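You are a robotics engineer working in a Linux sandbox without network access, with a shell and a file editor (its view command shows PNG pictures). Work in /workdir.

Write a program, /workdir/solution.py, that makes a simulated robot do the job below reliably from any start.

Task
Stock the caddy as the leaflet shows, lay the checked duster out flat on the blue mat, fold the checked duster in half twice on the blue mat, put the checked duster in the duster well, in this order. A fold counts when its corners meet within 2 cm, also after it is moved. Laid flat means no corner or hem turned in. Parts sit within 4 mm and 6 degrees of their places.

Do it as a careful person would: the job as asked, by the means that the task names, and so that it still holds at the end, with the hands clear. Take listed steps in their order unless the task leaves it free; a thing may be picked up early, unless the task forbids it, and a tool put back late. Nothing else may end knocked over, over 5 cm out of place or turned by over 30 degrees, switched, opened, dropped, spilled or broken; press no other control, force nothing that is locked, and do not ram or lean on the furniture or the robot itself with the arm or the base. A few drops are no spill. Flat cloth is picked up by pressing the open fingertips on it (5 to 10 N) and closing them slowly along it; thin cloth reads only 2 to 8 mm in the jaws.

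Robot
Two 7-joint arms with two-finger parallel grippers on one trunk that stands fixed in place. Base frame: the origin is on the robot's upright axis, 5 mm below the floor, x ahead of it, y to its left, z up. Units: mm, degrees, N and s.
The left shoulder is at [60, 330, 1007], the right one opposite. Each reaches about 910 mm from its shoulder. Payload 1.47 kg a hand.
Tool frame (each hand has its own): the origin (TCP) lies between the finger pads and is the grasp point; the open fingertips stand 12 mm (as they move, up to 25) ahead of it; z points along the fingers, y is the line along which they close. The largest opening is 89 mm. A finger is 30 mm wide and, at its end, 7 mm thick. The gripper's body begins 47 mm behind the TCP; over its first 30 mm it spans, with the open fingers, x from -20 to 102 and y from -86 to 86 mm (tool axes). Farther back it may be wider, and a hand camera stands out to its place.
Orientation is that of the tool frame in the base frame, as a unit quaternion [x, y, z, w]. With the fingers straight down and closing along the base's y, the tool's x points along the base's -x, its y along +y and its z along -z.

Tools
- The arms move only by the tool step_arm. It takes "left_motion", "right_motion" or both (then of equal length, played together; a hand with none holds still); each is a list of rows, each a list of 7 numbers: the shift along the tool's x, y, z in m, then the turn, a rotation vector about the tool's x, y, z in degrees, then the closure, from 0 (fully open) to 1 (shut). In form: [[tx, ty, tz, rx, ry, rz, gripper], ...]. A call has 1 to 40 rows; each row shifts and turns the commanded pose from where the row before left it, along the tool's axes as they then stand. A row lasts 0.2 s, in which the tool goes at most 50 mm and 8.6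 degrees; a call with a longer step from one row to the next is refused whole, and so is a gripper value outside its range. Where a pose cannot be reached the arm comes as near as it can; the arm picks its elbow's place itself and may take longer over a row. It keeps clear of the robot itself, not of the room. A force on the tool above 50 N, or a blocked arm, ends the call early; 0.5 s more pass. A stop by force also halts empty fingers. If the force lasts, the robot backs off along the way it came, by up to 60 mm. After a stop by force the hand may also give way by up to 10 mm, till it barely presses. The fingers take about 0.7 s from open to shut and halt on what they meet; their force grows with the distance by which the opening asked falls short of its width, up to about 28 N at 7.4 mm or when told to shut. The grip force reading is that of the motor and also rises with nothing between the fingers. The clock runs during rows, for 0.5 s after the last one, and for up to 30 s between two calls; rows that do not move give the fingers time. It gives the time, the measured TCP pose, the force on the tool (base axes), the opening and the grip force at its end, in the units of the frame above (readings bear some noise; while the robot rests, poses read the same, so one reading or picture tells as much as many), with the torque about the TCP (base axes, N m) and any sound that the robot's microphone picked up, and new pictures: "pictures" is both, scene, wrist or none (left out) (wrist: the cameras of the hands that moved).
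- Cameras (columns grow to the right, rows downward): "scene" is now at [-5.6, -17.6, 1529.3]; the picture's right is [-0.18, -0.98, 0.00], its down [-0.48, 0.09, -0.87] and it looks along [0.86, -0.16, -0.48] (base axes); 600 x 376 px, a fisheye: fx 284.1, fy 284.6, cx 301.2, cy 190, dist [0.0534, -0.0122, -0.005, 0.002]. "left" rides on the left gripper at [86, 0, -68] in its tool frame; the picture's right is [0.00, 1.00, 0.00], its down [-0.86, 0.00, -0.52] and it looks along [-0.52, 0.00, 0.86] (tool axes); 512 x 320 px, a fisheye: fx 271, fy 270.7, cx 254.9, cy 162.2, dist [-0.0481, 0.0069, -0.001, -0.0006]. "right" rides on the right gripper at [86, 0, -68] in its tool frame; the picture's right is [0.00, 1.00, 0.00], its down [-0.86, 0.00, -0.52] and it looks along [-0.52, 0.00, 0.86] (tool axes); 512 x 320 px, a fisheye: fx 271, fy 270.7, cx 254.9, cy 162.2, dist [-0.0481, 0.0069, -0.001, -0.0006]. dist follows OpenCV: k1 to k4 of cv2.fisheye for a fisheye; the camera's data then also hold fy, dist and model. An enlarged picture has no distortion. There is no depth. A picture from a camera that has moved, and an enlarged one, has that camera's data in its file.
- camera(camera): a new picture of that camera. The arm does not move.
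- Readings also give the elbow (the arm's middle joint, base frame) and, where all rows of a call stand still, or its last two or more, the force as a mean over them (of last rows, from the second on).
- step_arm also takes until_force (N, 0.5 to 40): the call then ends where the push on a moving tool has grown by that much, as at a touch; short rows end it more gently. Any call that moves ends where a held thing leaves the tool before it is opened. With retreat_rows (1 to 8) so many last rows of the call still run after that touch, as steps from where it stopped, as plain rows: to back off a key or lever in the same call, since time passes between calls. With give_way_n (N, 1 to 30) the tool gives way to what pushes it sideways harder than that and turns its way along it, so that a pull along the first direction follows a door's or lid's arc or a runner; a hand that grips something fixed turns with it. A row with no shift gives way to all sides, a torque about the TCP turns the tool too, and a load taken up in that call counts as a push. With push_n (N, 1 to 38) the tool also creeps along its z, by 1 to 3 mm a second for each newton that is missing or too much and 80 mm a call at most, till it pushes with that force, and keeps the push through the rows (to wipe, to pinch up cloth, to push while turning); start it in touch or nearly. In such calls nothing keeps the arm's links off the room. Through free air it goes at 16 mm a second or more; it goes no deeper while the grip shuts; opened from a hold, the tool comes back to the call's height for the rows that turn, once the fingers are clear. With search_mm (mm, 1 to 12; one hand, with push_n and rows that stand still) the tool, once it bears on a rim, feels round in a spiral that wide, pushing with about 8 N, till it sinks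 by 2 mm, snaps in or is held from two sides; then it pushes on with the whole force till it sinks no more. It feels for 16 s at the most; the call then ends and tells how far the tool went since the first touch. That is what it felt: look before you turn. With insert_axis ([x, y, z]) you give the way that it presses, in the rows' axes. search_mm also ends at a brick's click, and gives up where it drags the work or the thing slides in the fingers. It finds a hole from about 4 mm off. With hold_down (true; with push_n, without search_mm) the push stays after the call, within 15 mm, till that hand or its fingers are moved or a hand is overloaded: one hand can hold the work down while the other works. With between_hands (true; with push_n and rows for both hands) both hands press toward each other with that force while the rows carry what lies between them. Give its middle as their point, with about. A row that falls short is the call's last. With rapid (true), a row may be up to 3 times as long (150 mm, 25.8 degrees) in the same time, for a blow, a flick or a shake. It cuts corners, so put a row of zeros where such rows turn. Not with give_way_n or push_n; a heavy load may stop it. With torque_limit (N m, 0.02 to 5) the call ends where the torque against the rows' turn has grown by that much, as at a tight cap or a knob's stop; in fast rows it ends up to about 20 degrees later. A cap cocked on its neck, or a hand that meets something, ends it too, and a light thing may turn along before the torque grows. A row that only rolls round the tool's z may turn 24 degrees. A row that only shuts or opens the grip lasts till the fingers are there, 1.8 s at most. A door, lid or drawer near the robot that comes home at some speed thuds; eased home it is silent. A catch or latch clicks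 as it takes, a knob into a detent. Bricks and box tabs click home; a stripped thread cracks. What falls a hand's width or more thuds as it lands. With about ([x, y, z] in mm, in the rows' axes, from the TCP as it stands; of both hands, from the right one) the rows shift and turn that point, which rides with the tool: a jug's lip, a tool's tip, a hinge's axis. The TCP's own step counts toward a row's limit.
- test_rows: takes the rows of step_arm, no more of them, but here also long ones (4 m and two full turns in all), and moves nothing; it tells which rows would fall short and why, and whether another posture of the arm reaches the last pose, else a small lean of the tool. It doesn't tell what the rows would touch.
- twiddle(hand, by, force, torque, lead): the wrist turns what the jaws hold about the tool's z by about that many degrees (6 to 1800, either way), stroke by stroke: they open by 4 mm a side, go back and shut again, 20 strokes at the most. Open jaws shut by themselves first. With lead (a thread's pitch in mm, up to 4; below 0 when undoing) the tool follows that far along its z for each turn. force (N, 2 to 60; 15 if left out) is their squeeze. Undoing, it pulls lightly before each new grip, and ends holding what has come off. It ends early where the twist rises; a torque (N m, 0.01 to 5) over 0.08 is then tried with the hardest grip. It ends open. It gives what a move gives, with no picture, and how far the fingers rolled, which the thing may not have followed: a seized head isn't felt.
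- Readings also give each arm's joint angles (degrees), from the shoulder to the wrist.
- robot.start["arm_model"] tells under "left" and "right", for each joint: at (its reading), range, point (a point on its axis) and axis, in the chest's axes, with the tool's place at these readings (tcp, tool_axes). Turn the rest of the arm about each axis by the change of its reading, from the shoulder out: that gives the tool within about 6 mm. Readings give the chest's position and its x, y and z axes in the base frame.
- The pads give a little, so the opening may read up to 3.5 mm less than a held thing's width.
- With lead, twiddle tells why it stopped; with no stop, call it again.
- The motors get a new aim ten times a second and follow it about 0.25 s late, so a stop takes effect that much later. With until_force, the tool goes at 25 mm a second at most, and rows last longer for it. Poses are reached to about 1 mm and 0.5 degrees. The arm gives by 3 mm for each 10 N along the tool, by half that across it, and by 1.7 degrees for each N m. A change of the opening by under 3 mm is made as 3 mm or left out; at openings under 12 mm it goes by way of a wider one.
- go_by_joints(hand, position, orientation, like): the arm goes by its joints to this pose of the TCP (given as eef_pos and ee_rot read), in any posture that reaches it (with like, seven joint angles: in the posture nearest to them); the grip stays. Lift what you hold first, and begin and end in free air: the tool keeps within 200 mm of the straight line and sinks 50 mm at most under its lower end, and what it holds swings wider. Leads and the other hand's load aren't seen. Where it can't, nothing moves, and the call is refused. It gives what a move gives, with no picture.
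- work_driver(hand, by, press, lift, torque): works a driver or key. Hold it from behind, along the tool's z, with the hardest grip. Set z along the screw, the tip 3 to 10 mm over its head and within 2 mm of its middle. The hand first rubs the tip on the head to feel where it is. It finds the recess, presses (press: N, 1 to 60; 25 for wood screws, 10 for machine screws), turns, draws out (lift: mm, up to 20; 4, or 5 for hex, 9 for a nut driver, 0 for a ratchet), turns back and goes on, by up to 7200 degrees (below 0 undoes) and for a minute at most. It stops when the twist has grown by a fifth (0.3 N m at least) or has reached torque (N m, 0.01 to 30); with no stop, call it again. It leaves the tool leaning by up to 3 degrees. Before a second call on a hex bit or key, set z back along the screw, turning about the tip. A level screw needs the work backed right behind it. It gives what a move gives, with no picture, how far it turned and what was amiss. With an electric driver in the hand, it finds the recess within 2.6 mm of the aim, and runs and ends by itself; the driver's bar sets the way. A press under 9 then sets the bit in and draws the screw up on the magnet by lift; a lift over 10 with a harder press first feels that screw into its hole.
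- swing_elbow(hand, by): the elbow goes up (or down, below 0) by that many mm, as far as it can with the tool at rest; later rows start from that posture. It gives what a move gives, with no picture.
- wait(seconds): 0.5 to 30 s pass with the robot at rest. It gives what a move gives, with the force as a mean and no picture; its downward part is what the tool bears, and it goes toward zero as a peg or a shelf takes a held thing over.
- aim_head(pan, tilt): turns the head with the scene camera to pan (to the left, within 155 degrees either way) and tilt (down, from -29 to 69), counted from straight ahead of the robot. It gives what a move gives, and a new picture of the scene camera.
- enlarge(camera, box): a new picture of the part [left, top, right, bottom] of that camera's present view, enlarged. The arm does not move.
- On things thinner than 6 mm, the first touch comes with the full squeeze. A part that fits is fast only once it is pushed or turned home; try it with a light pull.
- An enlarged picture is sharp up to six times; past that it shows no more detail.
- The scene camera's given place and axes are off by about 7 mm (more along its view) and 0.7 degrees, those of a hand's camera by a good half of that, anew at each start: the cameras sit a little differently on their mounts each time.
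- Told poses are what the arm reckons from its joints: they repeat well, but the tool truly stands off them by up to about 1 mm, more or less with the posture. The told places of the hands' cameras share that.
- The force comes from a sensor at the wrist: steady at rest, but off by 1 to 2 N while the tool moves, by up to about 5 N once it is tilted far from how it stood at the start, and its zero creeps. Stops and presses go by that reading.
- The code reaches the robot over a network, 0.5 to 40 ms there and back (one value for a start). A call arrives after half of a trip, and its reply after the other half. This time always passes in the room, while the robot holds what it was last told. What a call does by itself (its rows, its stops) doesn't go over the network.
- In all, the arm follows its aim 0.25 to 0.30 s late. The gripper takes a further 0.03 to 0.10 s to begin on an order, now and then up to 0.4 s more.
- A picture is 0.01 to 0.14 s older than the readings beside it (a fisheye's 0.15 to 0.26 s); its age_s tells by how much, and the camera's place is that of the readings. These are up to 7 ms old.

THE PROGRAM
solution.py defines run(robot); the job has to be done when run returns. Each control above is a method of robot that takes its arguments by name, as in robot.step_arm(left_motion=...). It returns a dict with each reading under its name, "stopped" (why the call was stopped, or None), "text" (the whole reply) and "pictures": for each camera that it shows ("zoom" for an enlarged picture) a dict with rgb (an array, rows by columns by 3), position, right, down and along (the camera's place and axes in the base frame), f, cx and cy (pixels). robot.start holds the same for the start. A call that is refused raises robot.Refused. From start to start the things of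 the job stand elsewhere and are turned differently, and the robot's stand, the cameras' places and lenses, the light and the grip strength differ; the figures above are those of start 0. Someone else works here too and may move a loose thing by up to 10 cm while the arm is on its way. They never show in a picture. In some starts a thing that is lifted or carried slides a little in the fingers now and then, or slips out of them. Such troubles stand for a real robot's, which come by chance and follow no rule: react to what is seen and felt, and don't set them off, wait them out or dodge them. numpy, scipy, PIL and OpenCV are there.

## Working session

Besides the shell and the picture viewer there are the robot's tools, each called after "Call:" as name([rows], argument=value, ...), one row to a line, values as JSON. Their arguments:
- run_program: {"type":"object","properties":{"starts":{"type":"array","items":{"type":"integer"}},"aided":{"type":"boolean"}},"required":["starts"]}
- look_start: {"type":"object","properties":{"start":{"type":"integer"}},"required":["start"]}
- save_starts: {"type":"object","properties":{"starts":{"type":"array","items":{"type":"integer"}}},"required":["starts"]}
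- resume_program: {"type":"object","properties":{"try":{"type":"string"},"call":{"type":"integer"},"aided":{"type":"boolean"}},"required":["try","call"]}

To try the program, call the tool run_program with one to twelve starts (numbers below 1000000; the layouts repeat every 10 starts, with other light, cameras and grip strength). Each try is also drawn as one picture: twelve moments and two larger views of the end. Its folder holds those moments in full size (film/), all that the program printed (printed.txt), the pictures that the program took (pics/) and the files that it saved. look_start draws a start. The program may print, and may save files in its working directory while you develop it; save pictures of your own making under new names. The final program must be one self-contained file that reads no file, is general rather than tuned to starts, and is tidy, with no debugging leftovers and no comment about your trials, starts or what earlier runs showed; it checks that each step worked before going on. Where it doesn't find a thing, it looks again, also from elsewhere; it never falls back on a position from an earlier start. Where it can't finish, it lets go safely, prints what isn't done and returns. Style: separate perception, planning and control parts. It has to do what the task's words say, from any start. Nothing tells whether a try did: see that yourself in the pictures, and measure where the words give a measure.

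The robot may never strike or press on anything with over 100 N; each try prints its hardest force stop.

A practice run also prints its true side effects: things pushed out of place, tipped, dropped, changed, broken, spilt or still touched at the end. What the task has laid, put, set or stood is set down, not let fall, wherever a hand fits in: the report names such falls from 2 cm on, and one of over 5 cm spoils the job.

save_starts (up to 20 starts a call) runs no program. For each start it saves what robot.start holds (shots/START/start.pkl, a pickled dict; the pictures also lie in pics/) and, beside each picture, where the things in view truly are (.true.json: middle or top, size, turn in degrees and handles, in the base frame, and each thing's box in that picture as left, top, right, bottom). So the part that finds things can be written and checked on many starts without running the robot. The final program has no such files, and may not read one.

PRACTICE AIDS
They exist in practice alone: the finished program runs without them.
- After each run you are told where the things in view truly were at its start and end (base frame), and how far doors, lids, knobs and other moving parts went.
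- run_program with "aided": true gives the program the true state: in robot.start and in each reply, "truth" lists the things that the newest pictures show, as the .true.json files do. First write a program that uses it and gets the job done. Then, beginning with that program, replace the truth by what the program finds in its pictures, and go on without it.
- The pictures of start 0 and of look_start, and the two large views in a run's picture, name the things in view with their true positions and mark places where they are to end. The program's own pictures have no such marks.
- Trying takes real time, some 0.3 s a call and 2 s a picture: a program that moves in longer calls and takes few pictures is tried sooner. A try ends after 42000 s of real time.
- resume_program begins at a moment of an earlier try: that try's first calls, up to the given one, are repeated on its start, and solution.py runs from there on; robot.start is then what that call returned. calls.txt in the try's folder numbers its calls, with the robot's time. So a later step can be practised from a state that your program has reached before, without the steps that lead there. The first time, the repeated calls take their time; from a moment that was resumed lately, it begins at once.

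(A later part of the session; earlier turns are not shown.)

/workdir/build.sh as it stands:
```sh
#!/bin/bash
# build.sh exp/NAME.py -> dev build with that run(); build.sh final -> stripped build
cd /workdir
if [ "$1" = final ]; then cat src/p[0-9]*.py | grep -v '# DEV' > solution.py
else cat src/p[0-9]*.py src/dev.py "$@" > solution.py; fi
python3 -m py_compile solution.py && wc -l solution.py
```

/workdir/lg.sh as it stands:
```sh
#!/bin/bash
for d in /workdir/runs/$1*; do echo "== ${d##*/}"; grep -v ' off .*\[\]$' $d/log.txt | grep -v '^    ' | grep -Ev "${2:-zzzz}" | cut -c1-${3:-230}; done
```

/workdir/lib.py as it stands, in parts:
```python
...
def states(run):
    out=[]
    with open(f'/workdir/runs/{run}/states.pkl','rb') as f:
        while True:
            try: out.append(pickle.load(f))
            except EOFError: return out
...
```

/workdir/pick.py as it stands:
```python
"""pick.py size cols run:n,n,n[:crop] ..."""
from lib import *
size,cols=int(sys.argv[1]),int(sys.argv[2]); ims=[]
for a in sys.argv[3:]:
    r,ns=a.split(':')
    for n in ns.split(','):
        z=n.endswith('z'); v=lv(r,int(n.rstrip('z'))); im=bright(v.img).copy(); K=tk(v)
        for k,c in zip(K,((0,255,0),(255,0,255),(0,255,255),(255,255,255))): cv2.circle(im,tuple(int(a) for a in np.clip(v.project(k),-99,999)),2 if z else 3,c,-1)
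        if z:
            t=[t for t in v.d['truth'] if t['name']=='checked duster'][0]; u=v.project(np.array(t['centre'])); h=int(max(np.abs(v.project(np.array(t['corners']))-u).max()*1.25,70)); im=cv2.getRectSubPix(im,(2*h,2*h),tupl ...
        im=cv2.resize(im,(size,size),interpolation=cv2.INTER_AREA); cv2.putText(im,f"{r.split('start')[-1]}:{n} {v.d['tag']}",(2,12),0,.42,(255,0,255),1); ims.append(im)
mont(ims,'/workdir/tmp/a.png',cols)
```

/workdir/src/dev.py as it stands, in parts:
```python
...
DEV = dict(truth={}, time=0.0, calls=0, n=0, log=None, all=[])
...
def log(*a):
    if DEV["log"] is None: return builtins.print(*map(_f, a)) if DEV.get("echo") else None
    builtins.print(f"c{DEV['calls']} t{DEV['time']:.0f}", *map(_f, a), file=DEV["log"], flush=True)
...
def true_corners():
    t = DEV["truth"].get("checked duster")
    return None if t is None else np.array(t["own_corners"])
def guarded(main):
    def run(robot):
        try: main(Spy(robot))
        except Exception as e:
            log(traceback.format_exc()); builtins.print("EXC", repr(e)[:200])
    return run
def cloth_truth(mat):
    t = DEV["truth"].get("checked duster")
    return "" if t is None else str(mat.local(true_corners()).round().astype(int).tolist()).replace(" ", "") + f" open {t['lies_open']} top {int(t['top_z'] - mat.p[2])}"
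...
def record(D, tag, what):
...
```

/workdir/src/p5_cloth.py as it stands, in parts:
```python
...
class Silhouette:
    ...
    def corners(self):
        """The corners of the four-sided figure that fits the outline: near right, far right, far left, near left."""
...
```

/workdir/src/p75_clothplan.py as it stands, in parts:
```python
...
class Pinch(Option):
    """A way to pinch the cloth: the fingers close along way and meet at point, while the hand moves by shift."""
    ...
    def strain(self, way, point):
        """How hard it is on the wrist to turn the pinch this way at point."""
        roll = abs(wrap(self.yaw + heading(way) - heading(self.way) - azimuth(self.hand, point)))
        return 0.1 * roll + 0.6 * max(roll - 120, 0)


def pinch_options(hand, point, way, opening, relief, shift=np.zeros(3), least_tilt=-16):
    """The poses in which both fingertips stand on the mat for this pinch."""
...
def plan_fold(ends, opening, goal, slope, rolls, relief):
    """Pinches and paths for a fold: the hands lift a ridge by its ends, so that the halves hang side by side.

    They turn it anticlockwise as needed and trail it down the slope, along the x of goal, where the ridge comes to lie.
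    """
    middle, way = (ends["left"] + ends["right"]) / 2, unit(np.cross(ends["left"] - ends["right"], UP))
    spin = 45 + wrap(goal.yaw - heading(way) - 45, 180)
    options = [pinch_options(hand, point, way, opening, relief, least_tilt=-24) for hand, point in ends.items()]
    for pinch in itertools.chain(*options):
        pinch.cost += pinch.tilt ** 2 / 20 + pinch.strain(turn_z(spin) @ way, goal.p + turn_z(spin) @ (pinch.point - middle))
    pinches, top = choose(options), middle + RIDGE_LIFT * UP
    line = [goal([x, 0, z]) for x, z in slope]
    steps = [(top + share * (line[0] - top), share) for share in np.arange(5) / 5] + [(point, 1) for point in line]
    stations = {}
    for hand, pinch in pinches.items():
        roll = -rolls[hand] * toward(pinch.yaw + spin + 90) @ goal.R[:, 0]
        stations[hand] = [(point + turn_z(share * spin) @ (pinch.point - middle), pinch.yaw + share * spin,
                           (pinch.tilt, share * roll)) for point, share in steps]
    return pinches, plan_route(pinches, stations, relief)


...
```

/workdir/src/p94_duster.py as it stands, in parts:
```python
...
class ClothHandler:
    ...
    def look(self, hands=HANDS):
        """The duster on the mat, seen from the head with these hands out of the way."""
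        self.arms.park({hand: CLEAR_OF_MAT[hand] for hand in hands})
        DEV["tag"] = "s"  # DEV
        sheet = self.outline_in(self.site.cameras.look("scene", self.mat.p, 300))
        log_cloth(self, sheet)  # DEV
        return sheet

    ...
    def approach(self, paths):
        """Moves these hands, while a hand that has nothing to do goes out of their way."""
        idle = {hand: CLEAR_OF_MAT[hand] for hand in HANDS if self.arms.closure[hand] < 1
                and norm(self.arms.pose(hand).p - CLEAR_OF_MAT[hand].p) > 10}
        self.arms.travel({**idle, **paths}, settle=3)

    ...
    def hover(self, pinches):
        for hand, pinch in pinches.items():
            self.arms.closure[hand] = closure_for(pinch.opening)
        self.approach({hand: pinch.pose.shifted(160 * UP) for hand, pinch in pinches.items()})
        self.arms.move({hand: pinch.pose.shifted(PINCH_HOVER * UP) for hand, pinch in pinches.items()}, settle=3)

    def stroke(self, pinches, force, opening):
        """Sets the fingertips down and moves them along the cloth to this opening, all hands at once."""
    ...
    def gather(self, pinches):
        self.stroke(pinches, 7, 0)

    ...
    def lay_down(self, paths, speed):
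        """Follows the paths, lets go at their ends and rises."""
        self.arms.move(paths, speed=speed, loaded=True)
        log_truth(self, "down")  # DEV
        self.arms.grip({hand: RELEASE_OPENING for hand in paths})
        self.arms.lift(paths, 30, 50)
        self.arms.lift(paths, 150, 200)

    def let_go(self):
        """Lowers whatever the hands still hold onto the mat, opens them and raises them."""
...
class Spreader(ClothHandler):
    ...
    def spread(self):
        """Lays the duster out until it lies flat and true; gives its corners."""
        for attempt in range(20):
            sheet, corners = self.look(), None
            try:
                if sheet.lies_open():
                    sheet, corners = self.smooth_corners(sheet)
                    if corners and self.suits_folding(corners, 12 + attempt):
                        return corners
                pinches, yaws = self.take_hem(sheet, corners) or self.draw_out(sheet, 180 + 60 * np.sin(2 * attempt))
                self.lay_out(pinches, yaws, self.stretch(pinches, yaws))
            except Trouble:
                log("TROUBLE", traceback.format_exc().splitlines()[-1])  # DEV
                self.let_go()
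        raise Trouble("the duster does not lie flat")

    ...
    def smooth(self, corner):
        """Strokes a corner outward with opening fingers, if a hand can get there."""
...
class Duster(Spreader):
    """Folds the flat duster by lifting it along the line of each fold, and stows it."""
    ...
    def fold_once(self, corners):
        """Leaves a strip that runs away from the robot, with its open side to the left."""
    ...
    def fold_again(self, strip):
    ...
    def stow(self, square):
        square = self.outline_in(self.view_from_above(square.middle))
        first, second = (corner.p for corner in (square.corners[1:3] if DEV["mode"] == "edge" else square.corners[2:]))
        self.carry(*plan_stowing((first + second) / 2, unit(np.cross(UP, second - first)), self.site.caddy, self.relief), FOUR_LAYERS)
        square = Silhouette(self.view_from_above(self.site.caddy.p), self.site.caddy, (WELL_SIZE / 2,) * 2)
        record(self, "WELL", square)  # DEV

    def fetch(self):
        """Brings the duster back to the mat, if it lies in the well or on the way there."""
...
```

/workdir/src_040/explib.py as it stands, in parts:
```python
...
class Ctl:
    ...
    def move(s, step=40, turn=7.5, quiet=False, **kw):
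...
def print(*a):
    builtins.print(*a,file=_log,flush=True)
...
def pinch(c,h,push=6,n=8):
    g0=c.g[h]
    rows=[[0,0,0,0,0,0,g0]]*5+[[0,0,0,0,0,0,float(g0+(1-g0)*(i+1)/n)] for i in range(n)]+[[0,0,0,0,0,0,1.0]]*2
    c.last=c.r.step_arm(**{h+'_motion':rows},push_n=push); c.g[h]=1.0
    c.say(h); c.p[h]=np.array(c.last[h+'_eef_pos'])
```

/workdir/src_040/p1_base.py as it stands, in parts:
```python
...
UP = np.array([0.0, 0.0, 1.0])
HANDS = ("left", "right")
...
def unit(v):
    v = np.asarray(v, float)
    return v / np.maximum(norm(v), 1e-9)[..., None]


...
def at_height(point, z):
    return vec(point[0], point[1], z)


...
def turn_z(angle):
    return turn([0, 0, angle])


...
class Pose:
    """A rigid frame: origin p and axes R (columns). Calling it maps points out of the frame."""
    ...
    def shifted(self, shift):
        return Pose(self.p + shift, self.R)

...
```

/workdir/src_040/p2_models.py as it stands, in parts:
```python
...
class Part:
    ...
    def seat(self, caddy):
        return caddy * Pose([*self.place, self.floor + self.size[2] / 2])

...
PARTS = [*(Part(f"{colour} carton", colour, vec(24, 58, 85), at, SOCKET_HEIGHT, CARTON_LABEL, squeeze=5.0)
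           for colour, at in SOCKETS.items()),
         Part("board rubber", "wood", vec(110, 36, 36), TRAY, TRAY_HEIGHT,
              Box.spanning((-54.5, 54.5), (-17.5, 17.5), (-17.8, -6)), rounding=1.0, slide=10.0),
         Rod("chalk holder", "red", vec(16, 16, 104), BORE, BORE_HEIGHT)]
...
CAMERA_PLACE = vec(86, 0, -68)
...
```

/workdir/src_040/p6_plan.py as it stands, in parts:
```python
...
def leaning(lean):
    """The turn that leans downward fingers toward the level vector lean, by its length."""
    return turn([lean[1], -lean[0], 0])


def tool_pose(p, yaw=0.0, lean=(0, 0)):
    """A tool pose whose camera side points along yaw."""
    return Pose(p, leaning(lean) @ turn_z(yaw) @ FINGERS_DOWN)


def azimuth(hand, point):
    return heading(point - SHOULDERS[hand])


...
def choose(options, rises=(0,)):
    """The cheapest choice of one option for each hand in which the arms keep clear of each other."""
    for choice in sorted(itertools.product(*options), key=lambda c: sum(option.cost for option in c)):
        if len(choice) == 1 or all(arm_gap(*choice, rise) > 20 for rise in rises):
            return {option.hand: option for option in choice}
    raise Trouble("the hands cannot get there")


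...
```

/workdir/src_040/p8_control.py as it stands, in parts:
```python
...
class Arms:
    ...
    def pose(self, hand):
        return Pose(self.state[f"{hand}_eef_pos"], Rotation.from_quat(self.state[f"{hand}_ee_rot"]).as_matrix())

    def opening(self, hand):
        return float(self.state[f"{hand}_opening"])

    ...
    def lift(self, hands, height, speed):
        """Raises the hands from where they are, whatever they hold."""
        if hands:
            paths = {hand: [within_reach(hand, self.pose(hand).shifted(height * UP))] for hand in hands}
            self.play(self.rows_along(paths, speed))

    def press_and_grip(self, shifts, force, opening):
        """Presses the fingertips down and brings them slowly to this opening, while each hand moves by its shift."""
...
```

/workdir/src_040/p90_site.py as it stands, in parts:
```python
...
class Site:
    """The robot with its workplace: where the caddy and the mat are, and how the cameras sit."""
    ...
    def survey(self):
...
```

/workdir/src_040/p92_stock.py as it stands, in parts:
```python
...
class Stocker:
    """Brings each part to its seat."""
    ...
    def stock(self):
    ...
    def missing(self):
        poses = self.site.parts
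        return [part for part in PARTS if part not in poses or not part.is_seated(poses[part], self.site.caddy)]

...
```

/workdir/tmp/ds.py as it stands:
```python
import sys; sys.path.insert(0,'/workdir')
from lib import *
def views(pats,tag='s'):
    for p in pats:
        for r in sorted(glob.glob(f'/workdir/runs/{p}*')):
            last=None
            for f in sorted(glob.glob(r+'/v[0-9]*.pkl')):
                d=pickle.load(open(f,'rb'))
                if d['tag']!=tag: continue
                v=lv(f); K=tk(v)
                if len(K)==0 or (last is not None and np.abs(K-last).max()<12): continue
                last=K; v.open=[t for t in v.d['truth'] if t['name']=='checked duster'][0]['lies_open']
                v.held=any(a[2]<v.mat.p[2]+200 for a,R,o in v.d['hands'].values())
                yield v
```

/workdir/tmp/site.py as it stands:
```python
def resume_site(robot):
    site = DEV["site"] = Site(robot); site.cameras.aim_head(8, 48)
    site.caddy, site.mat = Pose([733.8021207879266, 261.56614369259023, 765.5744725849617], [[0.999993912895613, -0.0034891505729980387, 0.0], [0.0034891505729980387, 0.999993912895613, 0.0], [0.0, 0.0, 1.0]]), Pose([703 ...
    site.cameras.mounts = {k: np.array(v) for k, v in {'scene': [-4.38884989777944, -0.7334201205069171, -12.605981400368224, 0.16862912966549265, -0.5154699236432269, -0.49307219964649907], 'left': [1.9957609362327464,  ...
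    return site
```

```bash
cd /workdir && python3 - <<'E'
def sub(f,a,b):
    s=open(f).read(); assert s.count(a)==1,(f,a,s.count(a)); open(f,'w').write(s.replace(a,b))
sub('src/p75_clothplan.py','pinch.tilt ** 2 / 20 + pinch.strain(turn_z(spin) @ way, goal.p + turn_z(spin) @ (pinch.point - middle))','pinch.tilt ** 2 / 20 + 10 * max(abs(pinch.yaw + spin - azimuth(pinch.hand, goal.p)) - 125, 0)')
E
cat > tmp/sub.py <<'E'
def sub(f,a,b):
    f='/workdir/'+f; s=open(f).read(); assert s.count(a)==1,(f,a,s.count(a)); open(f,'w').write(s.replace(a,b))
def between(f,a,b,new):
    f='/workdir/'+f; s=open(f).read(); i=s.index(a); j=s.index(b,i) if b else len(s); open(f,'w').write(s[:i]+new+s[j:])
E
(cd tmp && python3 fe5.py 50 51 52 53 54 55 56 57 58 59 | grep -E ' X|^5' | paste -s)
cat > exp/f2.py <<'E'
def main(robot):
    rng = np.random.default_rng(int(robot.start["pictures"]["scene"]["rgb"].sum()))
    site = DEV["site"] = Site(robot); site.survey(); S = Stocker(site); S.stock()
    log("STOCKED", [p.name for p in S.missing()])
    D = Duster(site); t0 = DEV["time"]; m = int(rng.integers(2))
    for loop in range(12):
        if DEV["time"] > t0 + 1200: break
        DEV.update(more=1, mode=("edge", "turn")[(loop + m) % 2], op1=int(rng.choice([34, 44])), op2=int(rng.choice([36, 46])), shift1=int(rng.choice([0, 4])), shift2=int(rng.choice([2, 7])))
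        try:
            D.fetch(); c = D.spread(); record(D, "FLAT", c); log("FLAT", [DEV[k] for k in ("mode", "op1", "op2", "shift1", "shift2")])
            D.stow(D.fold_again(D.fold_once(c)))
        except Trouble as e:
            log("TROUBLE!", e); D.let_go()
run = guarded(main)
E
sed -i 's/for attempt in range(20):/for attempt in range(10):/' src/p94_duster.py; ./build.sh exp/f2.py
```

```text
50	51	52	53	54	55	56	57	58	59
2400 solution.py
```

```bash
cd /workdir && cat > exp/r7.py <<'E'
def main(robot):
    site = resume_site(robot); site.parts = {p: p.seat(site.caddy) for p in PARTS}; D = Duster(site)
    DEV.update(more=1, mode="turn", op1=44, op2=36, shift1=0, shift2=2)
    D.fetch(); c = D.spread(); record(D, "FLAT", c)
    D.stow(D.fold_again(D.fold_once(c))); D.fetch(); D.look()
run = guarded(main)
E
./build.sh tmp/site.py exp/r7.py
```

```text
2397 solution.py
```

Call:
resume_program(try="040_start54", call=200, aided=true)

```text
start 54: the program ran to its end; ended at 1033 s after 304 calls; force stops 0; side effects: none; picture: runs/050_start54/film.png
truly, at the start (base frame, mm): chalk carton middle [520.0, 564.0, 801.0], turned 79.0 degrees; chalk carton middle [561.0, 451.0, 801.0], turned -90.0 degrees; chalk carton middle [553.0, 174.0, 801.0], turned 165.0 degrees; chalk carton middle [562.0, 275.0, 801.0], turned -90.0 degrees; board rubber middle [626.0, 75.0, 776.0], turned 177.0 degrees; chalk holder middle [716.0, 105.0, 810.0], turned -90.0 degrees; checked duster middle [763.0, -196.0, 764.0], its own corners [[747.0, -144.0, 748.0], [671.0, -176.0, 763.0], [808.0, -312.0, 748.0], [799.0, -149.0, 753.0]], 29% lying open; blue mat top [705.0, -169.0, 747.0], turned -90.0 degrees; duster well top [735.0, 260.0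, 763.0], turned -90.0 degrees; caddy kit board middle [687.0, 331.0, 765.0], turned -90.0 degrees; blackboard caddy middle [735.0, 331.0, 776.0], turned -90.0 degrees
truly, at the end (base frame, mm): chalk carton middle [758.0, 476.0, 806.0], turned 90.0 degrees; chalk carton middle [653.0, 475.0, 806.0], turned -90.0 degrees; chalk carton middle [810.0, 475.0, 806.0], turned -90.0 degrees; chalk carton middle [705.0, 475.0, 806.0], turned -90.0 degrees; board rubber middle [780.0, 398.0, 781.0], turned -90.0 degrees; chalk holder middle [666.0, 397.0, 817.0], turned -77.0 degrees; checked duster middle [658.0, -55.0, 763.0], its own corners [[702.0, 12.0, 749.0], [598.0, -8.0, 748.0], [576.0, -125.0, 749.0], [669.0, -38.0, 764.0]], 26% lying open; blue mat top [705.0, -169.0, 747.0], turned -90.0 degrees; duster well top [735.0, 261.0, 763.0], turned -90.0 degrees; caddy kit board middle [687.0, 331.0, 765.0], turned -90.0 degrees; blackboard caddy middle [735.0, 332.0, 776.0], turned -90.0 degrees
```

```bash
cd /workdir && ./lg.sh 050 'route|foot' 180 | tail -n +4
```

```text
c9 t440 LOOK 3 share 1.05 [294 292 298 289] rag 5 | [[-180,178,3],[-154,-92,3],[121,-83,6],[109,203,-1]] open 0.97 top 6
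c17 t454 peek 7 [[[-163.  -89.] 13] [[122. -76.] 9] [[108. 203.] 5] [[-176.  176.] 12]]
c23 t468 smooth 7 [[right [-156.5  -81.4] [-40.   0.   0.] 0 39.90]] [[0.6 0.3 3.3]]
c30 t484 smooth 7 [[right [112.4 -67.6] [49. 13. 15.] 0 39.60]] [[0.  0.4 3.9]]
c37 t498 smooth 7 [[right [-167.9  168.8] [50.  0.  0.] 0 39.90]] [[ 1.2 -1.1  4.6]]
c40 t503 LOOK 8 share 1.05 [294 295 295 287] rag 3 | [[-190,188,0],[-171,-99,6],[115,-92,4],[101,198,-1]] open 0.97 top 6
c48 t517 peek 12 [[[-167.  -96.] 14] [[112. -87.] 5] [[100. 197.] 5] [[-190.  185.] -2]]
c54 t531 smooth 12 [[right [-159.8  -88.2] [-42.   0.   0.] 0 40.30]] [[1.4 0.3 3.6]]
c57 t537    restore right [-58.  18.  38.  76. -11.  90. -21.] [-28.  15.   0.  76.   0.  89. -28.] None
c58 t537 LOOK 13 share 1.06 [294 296 290 292] rag 3 | [[-200,176,-1],[-185,-112,7],[102,-107,4],[92,184,-1]] open 0.99 top 7
c66 t550 peek 17 [[[-180. -108.] 15] [[ 100. -102.] 5] [[ 90. 183.] 5] [[-201.  175.] -3]]
c66 t550 misfit 8.77
c66 t550    pair [[[ 90. 183.] 1.00] [[-201.  175.] 1.00]] -0.09 0.15
c66 t550    pair [[[-201.  175.] 1.00] [[ 90. 183.] 1.00]] -0.09 0.31
c66 t550    pair [[[ 90. 183.] 1.00] [[ 100. -102.] 1.00]] -0.35 -0.00
c66 t550    pair [[[-201.  175.] 1.00] [[-180. -108.] 1.00]] -0.39 -0.04
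c66 t550    pair [[[-180. -108.] 1.00] [[ 100. -102.] 1.00]] -0.65 0.12
c73 t564 gather 18 [[left [ 76.4 174.5] [-57.  15. -24.] 27 2.00]] [[1.  0.3 6.4]]
c78 t572 gather 19 [[right [-186.6  161.6] [47.  0.  0.] 27 0.00]] [[ 0.2 -0.5  6.3]]
c86 t584 gather 20 [[right [-180.   158.6] [47.  0.  0.] 31 0.00]] [[-1.1  0.   7.9]]
c94 t597 gather 21 [[right [-170.8  151.4] [47.  0.  0.] 36 2.00]] [[-0.5 -0.1  7.8]]
c96 t606 width 276.26 [ 0.5  1.4 -0.1] [2.00 2.00]
c98 t613    down 22 [[101,-70,26],[-157,-89,-2],[-163,200,-2],[101,197,10]] open 0.94 top 26
c103 t621 LOOK 23 share 1.06 [293 287 300 297] rag 5 | [[121,-87,1],[-157,-89,-2],[-161,199,-2],[119,185,6]] open 0.97 top 6
c111 t634 peek 27 [[[-160.  -93.] 1] [[121. -80.] 12] [[113. 197.] 14] [[-161.  200.] 3]]
c117 t648 smooth 27 [[right [113.6 -72.1] [45. 14. 14.] 0 39.90]] [[ 0.2 -0.4  4.2]]
c124 t664 smooth 27 [[left [106.3 189.9] [-46.  20. -20.] 0 39.90]] [[-0.9 -0.8  3.9]]
c127 t670    restore right [-57.  18.  36.  76. -10.  90. -22.] [-29.  15.   0.  76.  -0.  89. -28.] None
c128 t670 LOOK 28 share 1.07 [294 291 300 296] rag 5 | [[136,-98,-1],[-152,-94,-2],[-155,195,-2],[124,182,6]] open 1.0 top 7
c136 t684 peek 32 [[[-154.  -98.] 1] [[136. -95.] 2] [[119. 194.] 14] [[-154.  195.] 3]]
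c142 t698 smooth 32 [[left [111.8 186.5] [-46.  22. -23.] 0 40.30]] [[-0.6 -0.8  3.8]]
c145 t703 LOOK 33 share 1.07 [295 287 304 296] rag 5 | [[139,-94,-1],[-148,-94,-2],[-155,195,-2],[130,188,7]] open 0.99 top 7
c153 t718 peek 37 [[[-151.  -98.] 0] [[138. -91.] 3] [[130. 181.] 19] [[-154.  196.] 3]]
c153 t718 misfit 20.73
c153 t718    pair [[[-151.  -98.] 1.00] [[138. -91.] 1.00]] -0.10 0.17
c153 t718    pair [[[-154.  196.] 1.00] [[-151.  -98.] 1.00]] -0.10 -0.04
c153 t718    pair [[[130. 181.] 1.00] [[138. -91.] 1.00]] -0.72 0.04
c153 t718    pair [[[130. 181.] 1.00] [[-154.  196.] 1.00]] -0.72 0.21
c153 t718    pair [[[-154.  196.] 1.00] [[130. 181.] 1.00]] -0.72 0.47
c160 t732 gather 38 [[left [-139.3  185.7] [-135.    0.    0.] 27 0.00]] [[-0.9  1.1  7. ]]
c168 t745 gather 39 [[left [-131.2  176.7] [-135.    0.    0.] 31 2.00]] [[-0.5  0.3  6.2]]
c173 t753 gather 40 [[right [-139.1  -81.6] [136.   0.   0.] 27 2.00]] [[-0.3 -2.2  6.5]]
c175 t761 width 266.96 [ 0.7  1.1 -0.2] [2.30 2.00]
c177 t767    down 41 [[-173,-54,-2],[106,-56,6],[105,196,14],[-155,234,-2]] open 0.97 top 29
c182 t775 LOOK 42 share 1.07 [297 295 296 293] rag 9 | [[-173,-54,-2],[107,-61,5],[125,209,8],[-155,234,-2]] open 0.99 top 8
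c190 t789 peek 46 [[[-174.  -54.] 3] [[110. -58.] 14] [[119. 210.] 18] [[-156.  234.] 6]]
c196 t802 smooth 46 [[right [103.1 -51. ] [42. 12. 11.] 0 39.90]] [[ 1.2 -0.5  3.2]]
c203 t818 smooth 46 [[left [113.5 204.4] [-48.  22. -24.] 0 39.90]] [[-1.  -0.7  3.7]]
c206 t824    restore right [-61.  18.  42.  77. -12.  89. -21.] [-29.  15.   1.  77.  -0.  89. -28.] None
c207 t824 LOOK 47 share 1.06 [296 292 293 295] rag 10 | [[-162,-51,-2],[128,-62,6],[143,223,5],[-143,237,-2]] open 0.98 top 6
c215 t837 peek 51 [[[-163.  -50.] 3] [[123. -56.] 10] [[136. 223.] 5] [[-146.  239.] 5]]
c221 t851 smooth 51 [[right [115.  -46.9] [43. 15. 14.] 0 39.60]] [[-0.2  0.4  4. ]]
c224 t855 LOOK 52 share 1.07 [297 294 295 293] rag 8 | [[-155,-58,-2],[136,-71,6],[149,217,6],[-140,232,-2]] open 0.99 top 6
c232 t868 peek 56 [[[-156.  -57.] 3] [[132. -64.] 8] [[142. 219.] 6] [[-143.  234.] 4]]
c232 t868 misfit 3.86
c239 t891 gather 56 [[left [ -0.9 222.2] [-92.   0.   0.] 44 2.30] [right [-12.1 -56.6] [-92.   0.   0.] 44 2.30]] [[-1.4  0.1  7.1] [ 0.4 -0.9  7.2]]
c240 t891    pinched 57 [[-136,-59,-2],[117,-70,6],[130,219,5],[-119,231,-2]] open 0.87 top 23
c243 t902    down 58 [[117,148,0],[114,153,9],[-175,154,5],[-164,131,0]] open 0.48 top 26
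c248 t911    restore right [-65.  21.  48.  75. -15.  91. -19.] [-28.  15.  -1.  76.   0.  89. -28.] None
c249 t911 LOOK 59 share 0.54 [296 148 299 147] rag 8 | [[117,148,0],[114,153,9],[-175,154,5],[-164,131,0]] open 0.52 top 11
c249 t911 RESULT F1 26.00
c260 t943 gather 61 [[left [-32.2 141.2] [-89.   0. -32.] 36 4.00] [right [-31.1  16.7] [-89.  -0.  16.] 36 3.30]] [[-0.7 -0.9  8.1] [0.3 0.2 6.6]]
c261 t943    pinched 62 [[92,157,0],[88,159,9],[-154,155,6],[-145,134,0]] open 0.44 top 23
c264 t953    down 63 [[-101,81,-2],[-104,88,-2],[-107,78,8],[-82,86,3]] open 0.24 top 28
c269 t962 LOOK 64 share 0.28 [159 151 156 140] rag 4 | [[-100,81,-2],[-104,87,-2],[-107,78,8],[-82,86,3]] open 0.25 top 20
c269 t962 RESULT F2 27.00
c277 t978 gather 65 [[left [-30.8 194. ] [ 0.  0. -6.] 37 4.30]] [[0.3 0.9 4.5]]
c278 t978    pinched 66 [[-104,72,-2],[-107,79,-2],[-110,70,8],[-86,78,3]] open 0.24 top 25
c280 t983    down 67 [[-40,367,16],[-42,367,14],[-42,373,28],[-21,378,20]] open 0.25 top 37
c285 t989 RESULT WELL 24.00
c287 t992 LOOK 69 share 0.00 [0 0 0 0] rag 0 | [[-40,367,16],[-42,367,14],[-42,373,28],[-21,378,20]] open 0.27 top 34
c295 t1013 gather 70 [[left [ 27.8 443. ] [0. 0. 0.] 40 2.00]] [[-0.1 -0.7  4.4]]
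c296 t1013    pinched 71 [[-38,370,16],[-41,370,14],[-32,383,28],[-21,377,25]] open 0.24 top 41
c299 t1026    down 72 [[-1,180,-1],[-105,160,-1],[-127,43,-1],[-34,130,14]] open 0.24 top 54
c304 t1033 LOOK 73 share 0.31 [142 204 176 153] rag 34 | [[-1,180,-1],[-105,160,-2],[-128,43,-1],[-34,130,14]] open 0.26 top 54
```

```bash
cd /workdir && python3 pick.py 260 4 050_start54:14,35,36,45,59z,60,65,68; cat > exp/r8.py <<'E'
def main(robot):
    site = resume_site(robot); D = Duster(site); arms = D.arms; first = True
    def K():
        site.cameras.look("scene", D.mat.p, 300); return true_corners()
    for op, force in ((34, 10), (28, 10), (44, 10), (34, 7), (28, 7), (24, 10), (44, 7), (34, 14), (34, 4), (34, 10)):
        a = K(); left, right = at_height((a[0] + a[3]) / 2, D.mat.p[2]), at_height((a[1] + a[2]) / 2, D.mat.p[2]); line = unit(left - right); way = np.cross(line, UP)
        P = choose([[p for p in pinch_options(h, q, way, op, D.relief) if p.yaw < 0] for h, q in (("left", left - 4 * line), ("right", right + 4 * line))])
        if first: D.hover(P); first = False
        D.stroke(P, force, 0); b = K(); top = DEV["truth"]["checked duster"]["top_z"] - D.mat.p[2]; o = [arms.opening(h) for h in P]
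        arms.move({h: p.pose.shifted(4 * UP) for h, p in P.items()}, speed=40); arms.press_and_grip({h: np.zeros(3) for h in P}, 4, op); arms.lift(P, 35, 60); c = K()
        log("TEST", op, force, "L", ((b - a) @ way)[[0, 3]].round(), "R", ((b - a) @ way)[[1, 2]].round(), o, round(top), "left over", ((c - a) @ way)[[0, 3, 1, 2]].round())
run = guarded(main)
E
./build.sh tmp/site.py exp/r8.py
```

```text
2403 solution.py
```

View /workdir/tmp/a.png

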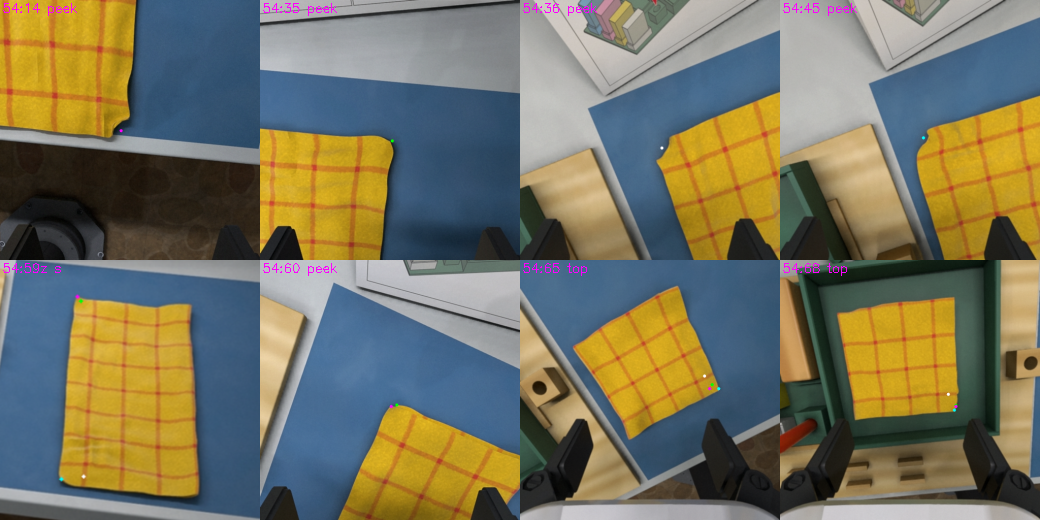

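Call:
resume_program(try="040_start54", call=200, aided=true)

```text
start 54: the program ran to its end; ended at 656 s after 117 calls; force stops 0; side effects: none; picture: runs/051_start54/film.png
truly, at the start (base frame, mm): chalk carton middle [520.0, 564.0, 801.0], turned 79.0 degrees; chalk carton middle [561.0, 451.0, 801.0], turned -90.0 degrees; chalk carton middle [553.0, 174.0, 801.0], turned 165.0 degrees; chalk carton middle [562.0, 275.0, 801.0], turned -90.0 degrees; board rubber middle [626.0, 75.0, 776.0], turned 177.0 degrees; chalk holder middle [716.0, 105.0, 810.0], turned -90.0 degrees; checked duster middle [763.0, -196.0, 764.0], its own corners [[747.0, -144.0, 748.0], [671.0, -176.0, 763.0], [808.0, -312.0, 748.0], [799.0, -149.0, 753.0]], 29% lying open; blue mat top [705.0, -169.0, 747.0], turned -90.0 degrees; duster well top [735.0, 260.0, 763.0], turned -90.0 degrees; caddy kit board middle [687.0, 331.0, 765.0], turned -90.0 degrees; blackboard caddy middle [735.0, 331.0, 776.0], turned -90.0 degrees
truly, at the end (base frame, mm): chalk carton middle [758.0, 475.0, 806.0], turned 90.0 degrees; chalk carton middle [653.0, 475.0, 806.0], turned -90.0 degrees; chalk carton middle [810.0, 475.0, 806.0], turned -90.0 degrees; chalk carton middle [705.0, 475.0, 806.0], turned -90.0 degrees; board rubber middle [780.0, 398.0, 781.0], turned -90.0 degrees; chalk holder middle [666.0, 397.0, 817.0], turned -77.0 degrees; checked duster middle [667.0, -115.0, 750.0], its own corners [[544.0, 21.0, 748.0], [558.0, -249.0, 753.0], [808.0, -243.0, 754.0], [762.0, 38.0, 749.0]], 82% lying open; blue mat top [705.0, -169.0, 747.0], turned -90.0 degrees; duster well top [735.0, 261.0, 763.0], turned -90.0 degrees; caddy kit board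 middle [687.0, 331.0, 765.0], turned -90.0 degrees; blackboard caddy middle [735.0, 332.0, 776.0], turned -90.0 degrees; blackboard set leaflet middle [1027.0, -139.0, 880.0], turned -80.0 degrees; school t-shirt middle [976.0, 278.0, 783.0], its own corners (two of the hem, then the upper outer ends) [[896.0, 282.0, 749.0], [971.0, 300.0, 749.0], [993.0, 179.0, 748.0], [915.0, 350.0, 750.0]], the middle of its top edge [1068.0, 225.0, 749.0], 17% lying open
```

```bash
cd /workdir && grep -E 'TEST|Error|Trouble' runs/051*/log.txt
```

```text
c18 t466 TEST 34 10 L [ 23. -16.] R [ 18. -13.] [2.30 2.30] 18 left over [ 16. -11.   8.  -5.]
c29 t488 TEST 28 10 L [ -1. -14.] R [11. -8.] [2.00 2.30] 15 left over [-10. -12.   6.  -1.]
c40 t508 TEST 44 10 L [17. -4.] R [ 14. -16.] [2.60 2.60] 17 left over [ 3.  6. -5. -4.]
c51 t531 TEST 34 7 L [18. -9.] R [12. -6.] [2.30 2.30] 20 left over [13. -6.  1. -2.]
c62 t553 TEST 28 7 L [-6.  1.] R [ 9. -3.] [0.70 2.60] 20 left over [-6.  2.  5. -2.]
c73 t574 TEST 24 10 L [ -6. -19.] R [ 7. -1.] [2.00 2.30] 18 left over [ -6. -20.   3.   5.]
c84 t595 TEST 44 7 L [  9. -22.] R [ 12. -11.] [2.60 10.60] 33 left over [ 7. -6. -1. -1.]
c95 t617 TEST 34 14 L [  2. -14.] R [  9. -10.] [2.60 3.60] 20 left over [ 2. -3. -3. -2.]
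c106 t638 TEST 34 4 L [  1. -13.] R [  8. -12.] [2.60 3.30] 33 left over [ 0. -1. -3. -1.]
c117 t656 TEST 34 10 L [  3. -11.] R [ 11. -10.] [3.60 3.30] 36 left over [ 3.  1. -1. -3.]
```

```bash
cd /workdir && cat > tmp/d1.py <<'E'
from ds import *
for r in ('045_start54','046_start54','050_start54','051_start54'):
    S=states(r); n=0
    for a0,a,b,c in zip(S,S[2:],S[3:],S[4:]):
        if all(a[h+'_opening']>20 and b[h+'_opening']<12 for h in HANDS):
            n+=1
            if n>2: break
            for h in HANDS:
                P=[Pose(q[h+'_eef_pos'],Rotation.from_quat(q[h+'_ee_rot']).as_matrix()) for q in (a0,a,b,c)]
                T=[p([0,0,25]) for p in P]
                print(r[:3],b['call'],h,(T[1]-T[0]).round(1),(T[2]-T[0]).round(1),(T[3]-T[0]).round(1),[round(np.degrees(np.arcsin(p.R[0,2])),2) for p in P],a[h+'_opening'],np.round(b[h+'_ft_torque'],2))
E
cd tmp; python3 d1.py | sed 's/np.float64//g'
```

```text
045 12 left [ -0.2  -0.1 -10.5] [  1.1  -1.5 -10.8] [-0.7  0.2 -3.8] [(-0.16), (-0.08), (0.41), (-0.01)] 34.0 [-0.07 -0.04  0.  ]
045 12 right [ 0.3  0.4 -9.4] [ 1.6  0.8 -9.7] [-0.1  0.5 -1.4] [(-0.23), (-0.23), (0.08), (-0.32)] 33.7 [0.04 0.11 0.01]
045 29 left [ 0.8 -0.4 -9.7] [ 3.2 -1.1 -9.7] [ 0.5  0.2 -3.1] [(-0.12), (-0.04), (0.36), (-0.19)] 35.6 [-0.02 -0.06  0.  ]
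045 29 right [ 0.2  0.  -9. ] [ 1.9  1.4 -8.9] [-0.3  1.2 -0.5] [(-0.14), (-0.13), (0.28), (-0.02)] 35.6 [0.03 0.08 0.03]
046 12 left [ -0.6  -0.7 -10.9] [  0.9  -1.9 -11.4] [-0.8 -0.2 -4.2] [(-0.07), (-0.07), (0.26), (-0.15)] 34.0 [-0.01 -0.1   0.01]
046 12 right [ 0.4  0.2 -8.7] [ 1.7  0.7 -9.3] [ 0.1 -0.3 -0.7] [(-0.08), (-0.08), (0.08), (-0.24)] 33.7 [0.05 0.14 0.01]
046 29 left [-0.2 -0.4 -9.5] [ 1.5 -2.  -9.9] [ 0.2 -1.2 -2.7] [(0.15), (0.15), (0.52), (0.19)] 36.0 [ 0.02 -0.03  0.02]
046 29 right [ 0.  -0.1 -9. ] [ 1.9  0.  -8.9] [ 0.2 -0.8 -1.2] [(0.05), (0.05), (0.54), (0.21)] 36.0 [ 0.01  0.13 -0.01]
050 238 left [ -0.2  -0.1 -11.1] [  1.9  -0.8 -10.6] [ 0.3  0.2 -1.8] [(0.32), (0.32), (0.72), (0.24)] 44.6 [0.03 0.02 0.  ]
050 238 right [  0.3   0.5 -10.8] [  1.9   0.6 -10.1] [-0.4  0.  -1.6] [(-0.17), (-0.17), (0.08), (-0.24)] 44.6 [0.07 0.04 0.01]
050 259 left [ 0.   0.  -8.6] [ 1.8 -4.5 -8.9] [ 0.2 -3.4 -1.8] [(0.19), (0.19), (0.45), (0.08)] 36.3 [0.01 0.01 0.02]
050 259 right [ 0.4  0.1 -8.5] [ 2.   4.4 -8.3] [ 0.7  3.2 -0.9] [(0.0), (0.0), (0.63), (0.15)] 36.0 [0.02 0.08 0.03]
051 12 left [ -0.8  -0.5 -11.3] [  1.7  -2.1 -12. ] [-0.4 -1.1 -6.6] [(0.16), (0.16), (0.5), (-0.07)] 34.0 [ 0.05 -0.04  0.02]
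051 12 right [ 0.8  0.2 -9. ] [ 2.6  0.9 -9.3] [ 0.4  0.3 -3. ] [(0.0), (0.0), (0.57), (-0.08)] 33.7 [0.13 0.08 0.  ]
051 23 left [ -0.1  -0.6 -10.3] [  2.4  -2.4 -11.3] [ 0.2 -1.4 -6.6] [(0.4), (0.4), (0.9), (0.41)] 28.1 [ 0.   -0.05  0.  ]
051 23 right [ 0.7 -0.1 -9.3] [ 2.7  0.8 -9.9] [-0.1 -0.2 -4. ] [(-0.34), (-0.34), (-0.01), (-0.49)] 28.4 [0.01 0.13 0.  ]
```

```bash
cd /workdir && cat > exp/r9.py <<'E'
def main(robot):
    site = resume_site(robot); D = Duster(site); arms = D.arms
    def side(p, yaws=(75, 10)):
        for yaw in yaws:
            arms.closure["right"] = 0; R = tool_pose(p, yaw + 180 if yaw > 50 else -yaw - 120, [0, 0]).R
            d = R @ [-1, 0, 0]; pose = Pose(p + 95 * UP - 150 * d - R @ CAMERA_PLACE, R)
            D.approach({"right": [pose.shifted(80 * UP), pose]}); DEV["tag"] = "side"; site.cameras.look("right", p, 25); log("side", DEV["n"]); arms.lift(["right"], 80, 150)
    def peek():
        c = D.peek(sheet.corners[0]); log("peek", DEV["n"], c.bluntness, cloth_truth(D.mat)); return c
    sheet = D.look(); c = peek(); site.cameras.look("right", c.p, 30); side(c.p, (75,))
    for inset, op in ((40, 26),):
        P = choose([pinch_options("right", c.p + inset * c.inward, c.inward, op, D.relief)]); D.hover(P); D.gather(P); arms.lift(P, 40, 60)
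        DEV["tag"] = "side"; site.cameras.look("right", arms.pose("right")([0, 0, 35]), 40); log("up", DEV["n"], cloth_truth(D.mat))
        p = P["right"].pose; D.lay_down({"right": [p.shifted(30 * UP - 30 * c.inward), p.shifted(12 * UP - 5 * c.inward), p.shifted(3 * UP)]}, 50); c = peek()
    D.smooth(c); c = peek()
run = guarded(main)
E
./build.sh tmp/site.py exp/r9.py
```

```text
2407 solution.py
```

Call:
resume_program(try="040_start54", call=200, aided=true)

```text
start 54: the program ran to its end; ended at 490 s after 37 calls; force stops 0; side effects: none; picture: runs/052_start54/film.png
truly, at the start (base frame, mm): chalk carton middle [520.0, 564.0, 801.0], turned 79.0 degrees; chalk carton middle [561.0, 451.0, 801.0], turned -90.0 degrees; chalk carton middle [553.0, 174.0, 801.0], turned 165.0 degrees; chalk carton middle [562.0, 275.0, 801.0], turned -90.0 degrees; board rubber middle [626.0, 75.0, 776.0], turned 177.0 degrees; chalk holder middle [716.0, 105.0, 810.0], turned -90.0 degrees; checked duster middle [763.0, -196.0, 764.0], its own corners [[747.0, -144.0, 748.0], [671.0, -176.0, 763.0], [808.0, -312.0, 748.0], [799.0, -149.0, 753.0]], 29% lying open; blue mat top [705.0, -169.0, 747.0], turned -90.0 degrees; duster well top [735.0, 260.0, 763.0], turned -90.0 degrees; caddy kit board middle [687.0, 331.0, 765.0], turned -90.0 degrees; blackboard caddy middle [735.0, 331.0, 776.0], turned -90.0 degrees
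truly, at the end (base frame, mm): chalk carton middle [758.0, 475.0, 806.0], turned 90.0 degrees; chalk carton middle [653.0, 475.0, 806.0], turned -90.0 degrees; chalk carton middle [810.0, 475.0, 806.0], turned -90.0 degrees; chalk carton middle [705.0, 475.0, 806.0], turned -90.0 degrees; board rubber middle [780.0, 398.0, 781.0], turned -90.0 degrees; chalk holder middle [666.0, 397.0, 817.0], turned -77.0 degrees; checked duster middle [652.0, -147.0, 749.0], its own corners [[502.0, -15.0, 754.0], [524.0, -283.0, 759.0], [798.0, -280.0, 756.0], [790.0, 5.0, 749.0]], 96% lying open; blue mat top [705.0, -169.0, 747.0], turned -90.0 degrees; duster well top [735.0, 261.0, 763.0], turned -90.0 degrees; caddy kit board middle [687.0, 331.0, 765.0], turned -90.0 degrees; blackboard caddy middle [735.0, 332.0, 776.0], turned -90.0 degrees
```

```bash
cd /workdir && ./lg.sh 052 'LOOK|foot' 170; python3 pick.py 260 4 052_start54:4,5,6,7
```

```text
== 052_start54
c9 t442 peek 3 12.72 [[-180,178,3],[-154,-92,3],[121,-83,6],[109,203,-1]] open 0.97 top 6
c12 t447 side 5
c19 t461 gather 5 [[right [-137.6  -59.2] [-41.   0.   0.] 26 2.00]] [[ 0.8 -0.6  6.3]]
c21 t463 up 6 [[-190,166,4],[-139,-72,28],[105,-99,6],[99,187,-1]] open 0.93 top 57
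c23 t465    down 7 [[-201,152,4],[-146,-83,3],[94,-113,6],[87,172,-1]] open 0.91 top 15
c28 t472 peek 8 39.13 [[-201,153,4],[-159,-90,2],[94,-113,6],[87,172,-1]] open 0.93 top 17
c34 t485 smooth 8 [[right [-150.   -95.1] [-41.   0.   0.] 0 40.30]] [[1.2 0.2 3.6]]
c37 t490 peek 9 20.69 [[-201,153,4],[-180,-115,9],[94,-113,6],[87,172,-1]] open 0.96 top 9
```

View /workdir/tmp/a.png

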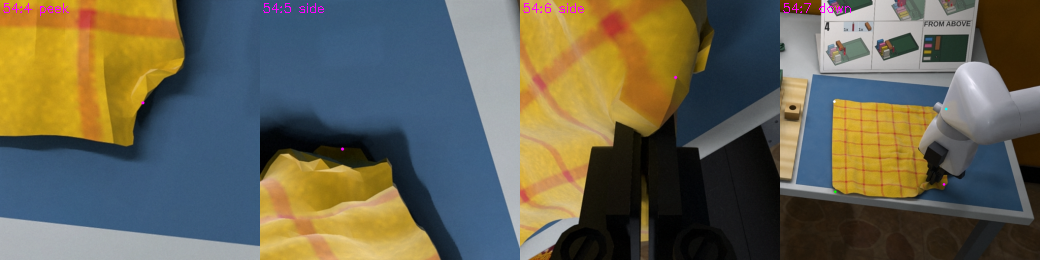

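```bash
cd /workdir && cat > exp/r9.py <<'E'
def main(robot):
    site = resume_site(robot); D = Duster(site); arms = D.arms
    def peek(i):
        c = D.peek(sheet.corners[i]); log("peek", DEV["n"], c.bluntness, cloth_truth(D.mat)); return c
    sheet = D.look()
    for i, tries in ((0, ((4, 30, 50), (2, 22, 45))), (1, ((4, 30, 50),)), (3, ((3, 30, 50),))):
      c = peek(i)
      for roll, inset, span in tries:
        start = c.p + inset * c.inward; shift = -span / 2 * c.inward
        p = choose([pinch_options("right", start + shift, -c.inward, span, D.relief)])["right"]
        turned = Pose(start, leaning(-roll * c.inward))
        P = {"right": Pinch("right", turned * p.pose.shifted(-start), 0, p.point, p.way, 0, turned.R @ shift)}
        D.hover(P); D.stroke(P, 5, span); arms.lift(P, 150, 200); c = peek(i)
run = guarded(main)
E
./build.sh tmp/site.py exp/r9.py
```

```text
2405 solution.py
```

Call:
resume_program(try="040_start54", call=200, aided=true)

```text
start 54: the program ran to its end; ended at 520 s after 49 calls; force stops 0; side effects: none; picture: runs/053_start54/film.png
truly, at the start (base frame, mm): chalk carton middle [520.0, 564.0, 801.0], turned 79.0 degrees; chalk carton middle [561.0, 451.0, 801.0], turned -90.0 degrees; chalk carton middle [553.0, 174.0, 801.0], turned 165.0 degrees; chalk carton middle [562.0, 275.0, 801.0], turned -90.0 degrees; board rubber middle [626.0, 75.0, 776.0], turned 177.0 degrees; chalk holder middle [716.0, 105.0, 810.0], turned -90.0 degrees; checked duster middle [763.0, -196.0, 764.0], its own corners [[747.0, -144.0, 748.0], [671.0, -176.0, 763.0], [808.0, -312.0, 748.0], [799.0, -149.0, 753.0]], 29% lying open; blue mat top [705.0, -169.0, 747.0], turned -90.0 degrees; duster well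 top [735.0, 260.0, 763.0], turned -90.0 degrees; caddy kit board middle [687.0, 331.0, 765.0], turned -90.0 degrees; blackboard caddy middle [735.0, 331.0, 776.0], turned -90.0 degrees
truly, at the end (base frame, mm): chalk carton middle [758.0, 475.0, 806.0], turned 90.0 degrees; chalk carton middle [653.0, 475.0, 806.0], turned -90.0 degrees; chalk carton middle [810.0, 475.0, 806.0], turned -90.0 degrees; chalk carton middle [705.0, 475.0, 806.0], turned -90.0 degrees; board rubber middle [780.0, 398.0, 781.0], turned -90.0 degrees; chalk holder middle [666.0, 397.0, 817.0], turned -77.0 degrees; checked duster middle [677.0, -119.0, 748.0], its own corners [[524.0, 10.0, 748.0], [544.0, -266.0, 755.0], [832.0, -252.0, 752.0], [812.0, 36.0, 749.0]], 97% lying open; blue mat top [705.0, -169.0, 747.0], turned -90.0 degrees; duster well top [735.0, 261.0, 763.0], turned -90.0 degrees; caddy kit board middle [687.0, 331.0, 765.0], turned -90.0 degrees; blackboard caddy middle [735.0, 332.0, 776.0], turned -90.0 degrees
```

```bash
cd /workdir && ./lg.sh 053 'LOOK|foot|smooth' 170; python3 pick.py 150 7 053_start54:3,4,5,6,7,8,9
```

```text
== 053_start54
c9 t442 peek 3 12.50 [[-180,178,3],[-154,-92,3],[121,-83,6],[109,203,-1]] open 0.97 top 6
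c18 t460 peek 4 13.11 [[-180,178,3],[-157,-99,6],[121,-82,6],[109,203,-1]] open 0.97 top 6
c27 t478 peek 5 14.37 [[-180,178,3],[-160,-98,5],[121,-82,6],[109,203,-1]] open 0.97 top 6
c29 t481 peek 6 9.51 [[-180,178,3],[-160,-98,5],[121,-82,6],[109,203,-1]] open 0.97 top 6
c38 t500 peek 7 3.54 [[-180,178,3],[-160,-98,5],[128,-85,2],[109,203,-1]] open 0.98 top 6
c40 t503 peek 8 11.31 [[-180,178,3],[-160,-98,5],[128,-85,2],[109,203,-1]] open 0.98 top 6
c49 t520 peek 9 4.94 [[-179,178,-2],[-160,-98,5],[128,-85,2],[109,203,-1]] open 0.97 top 5
```

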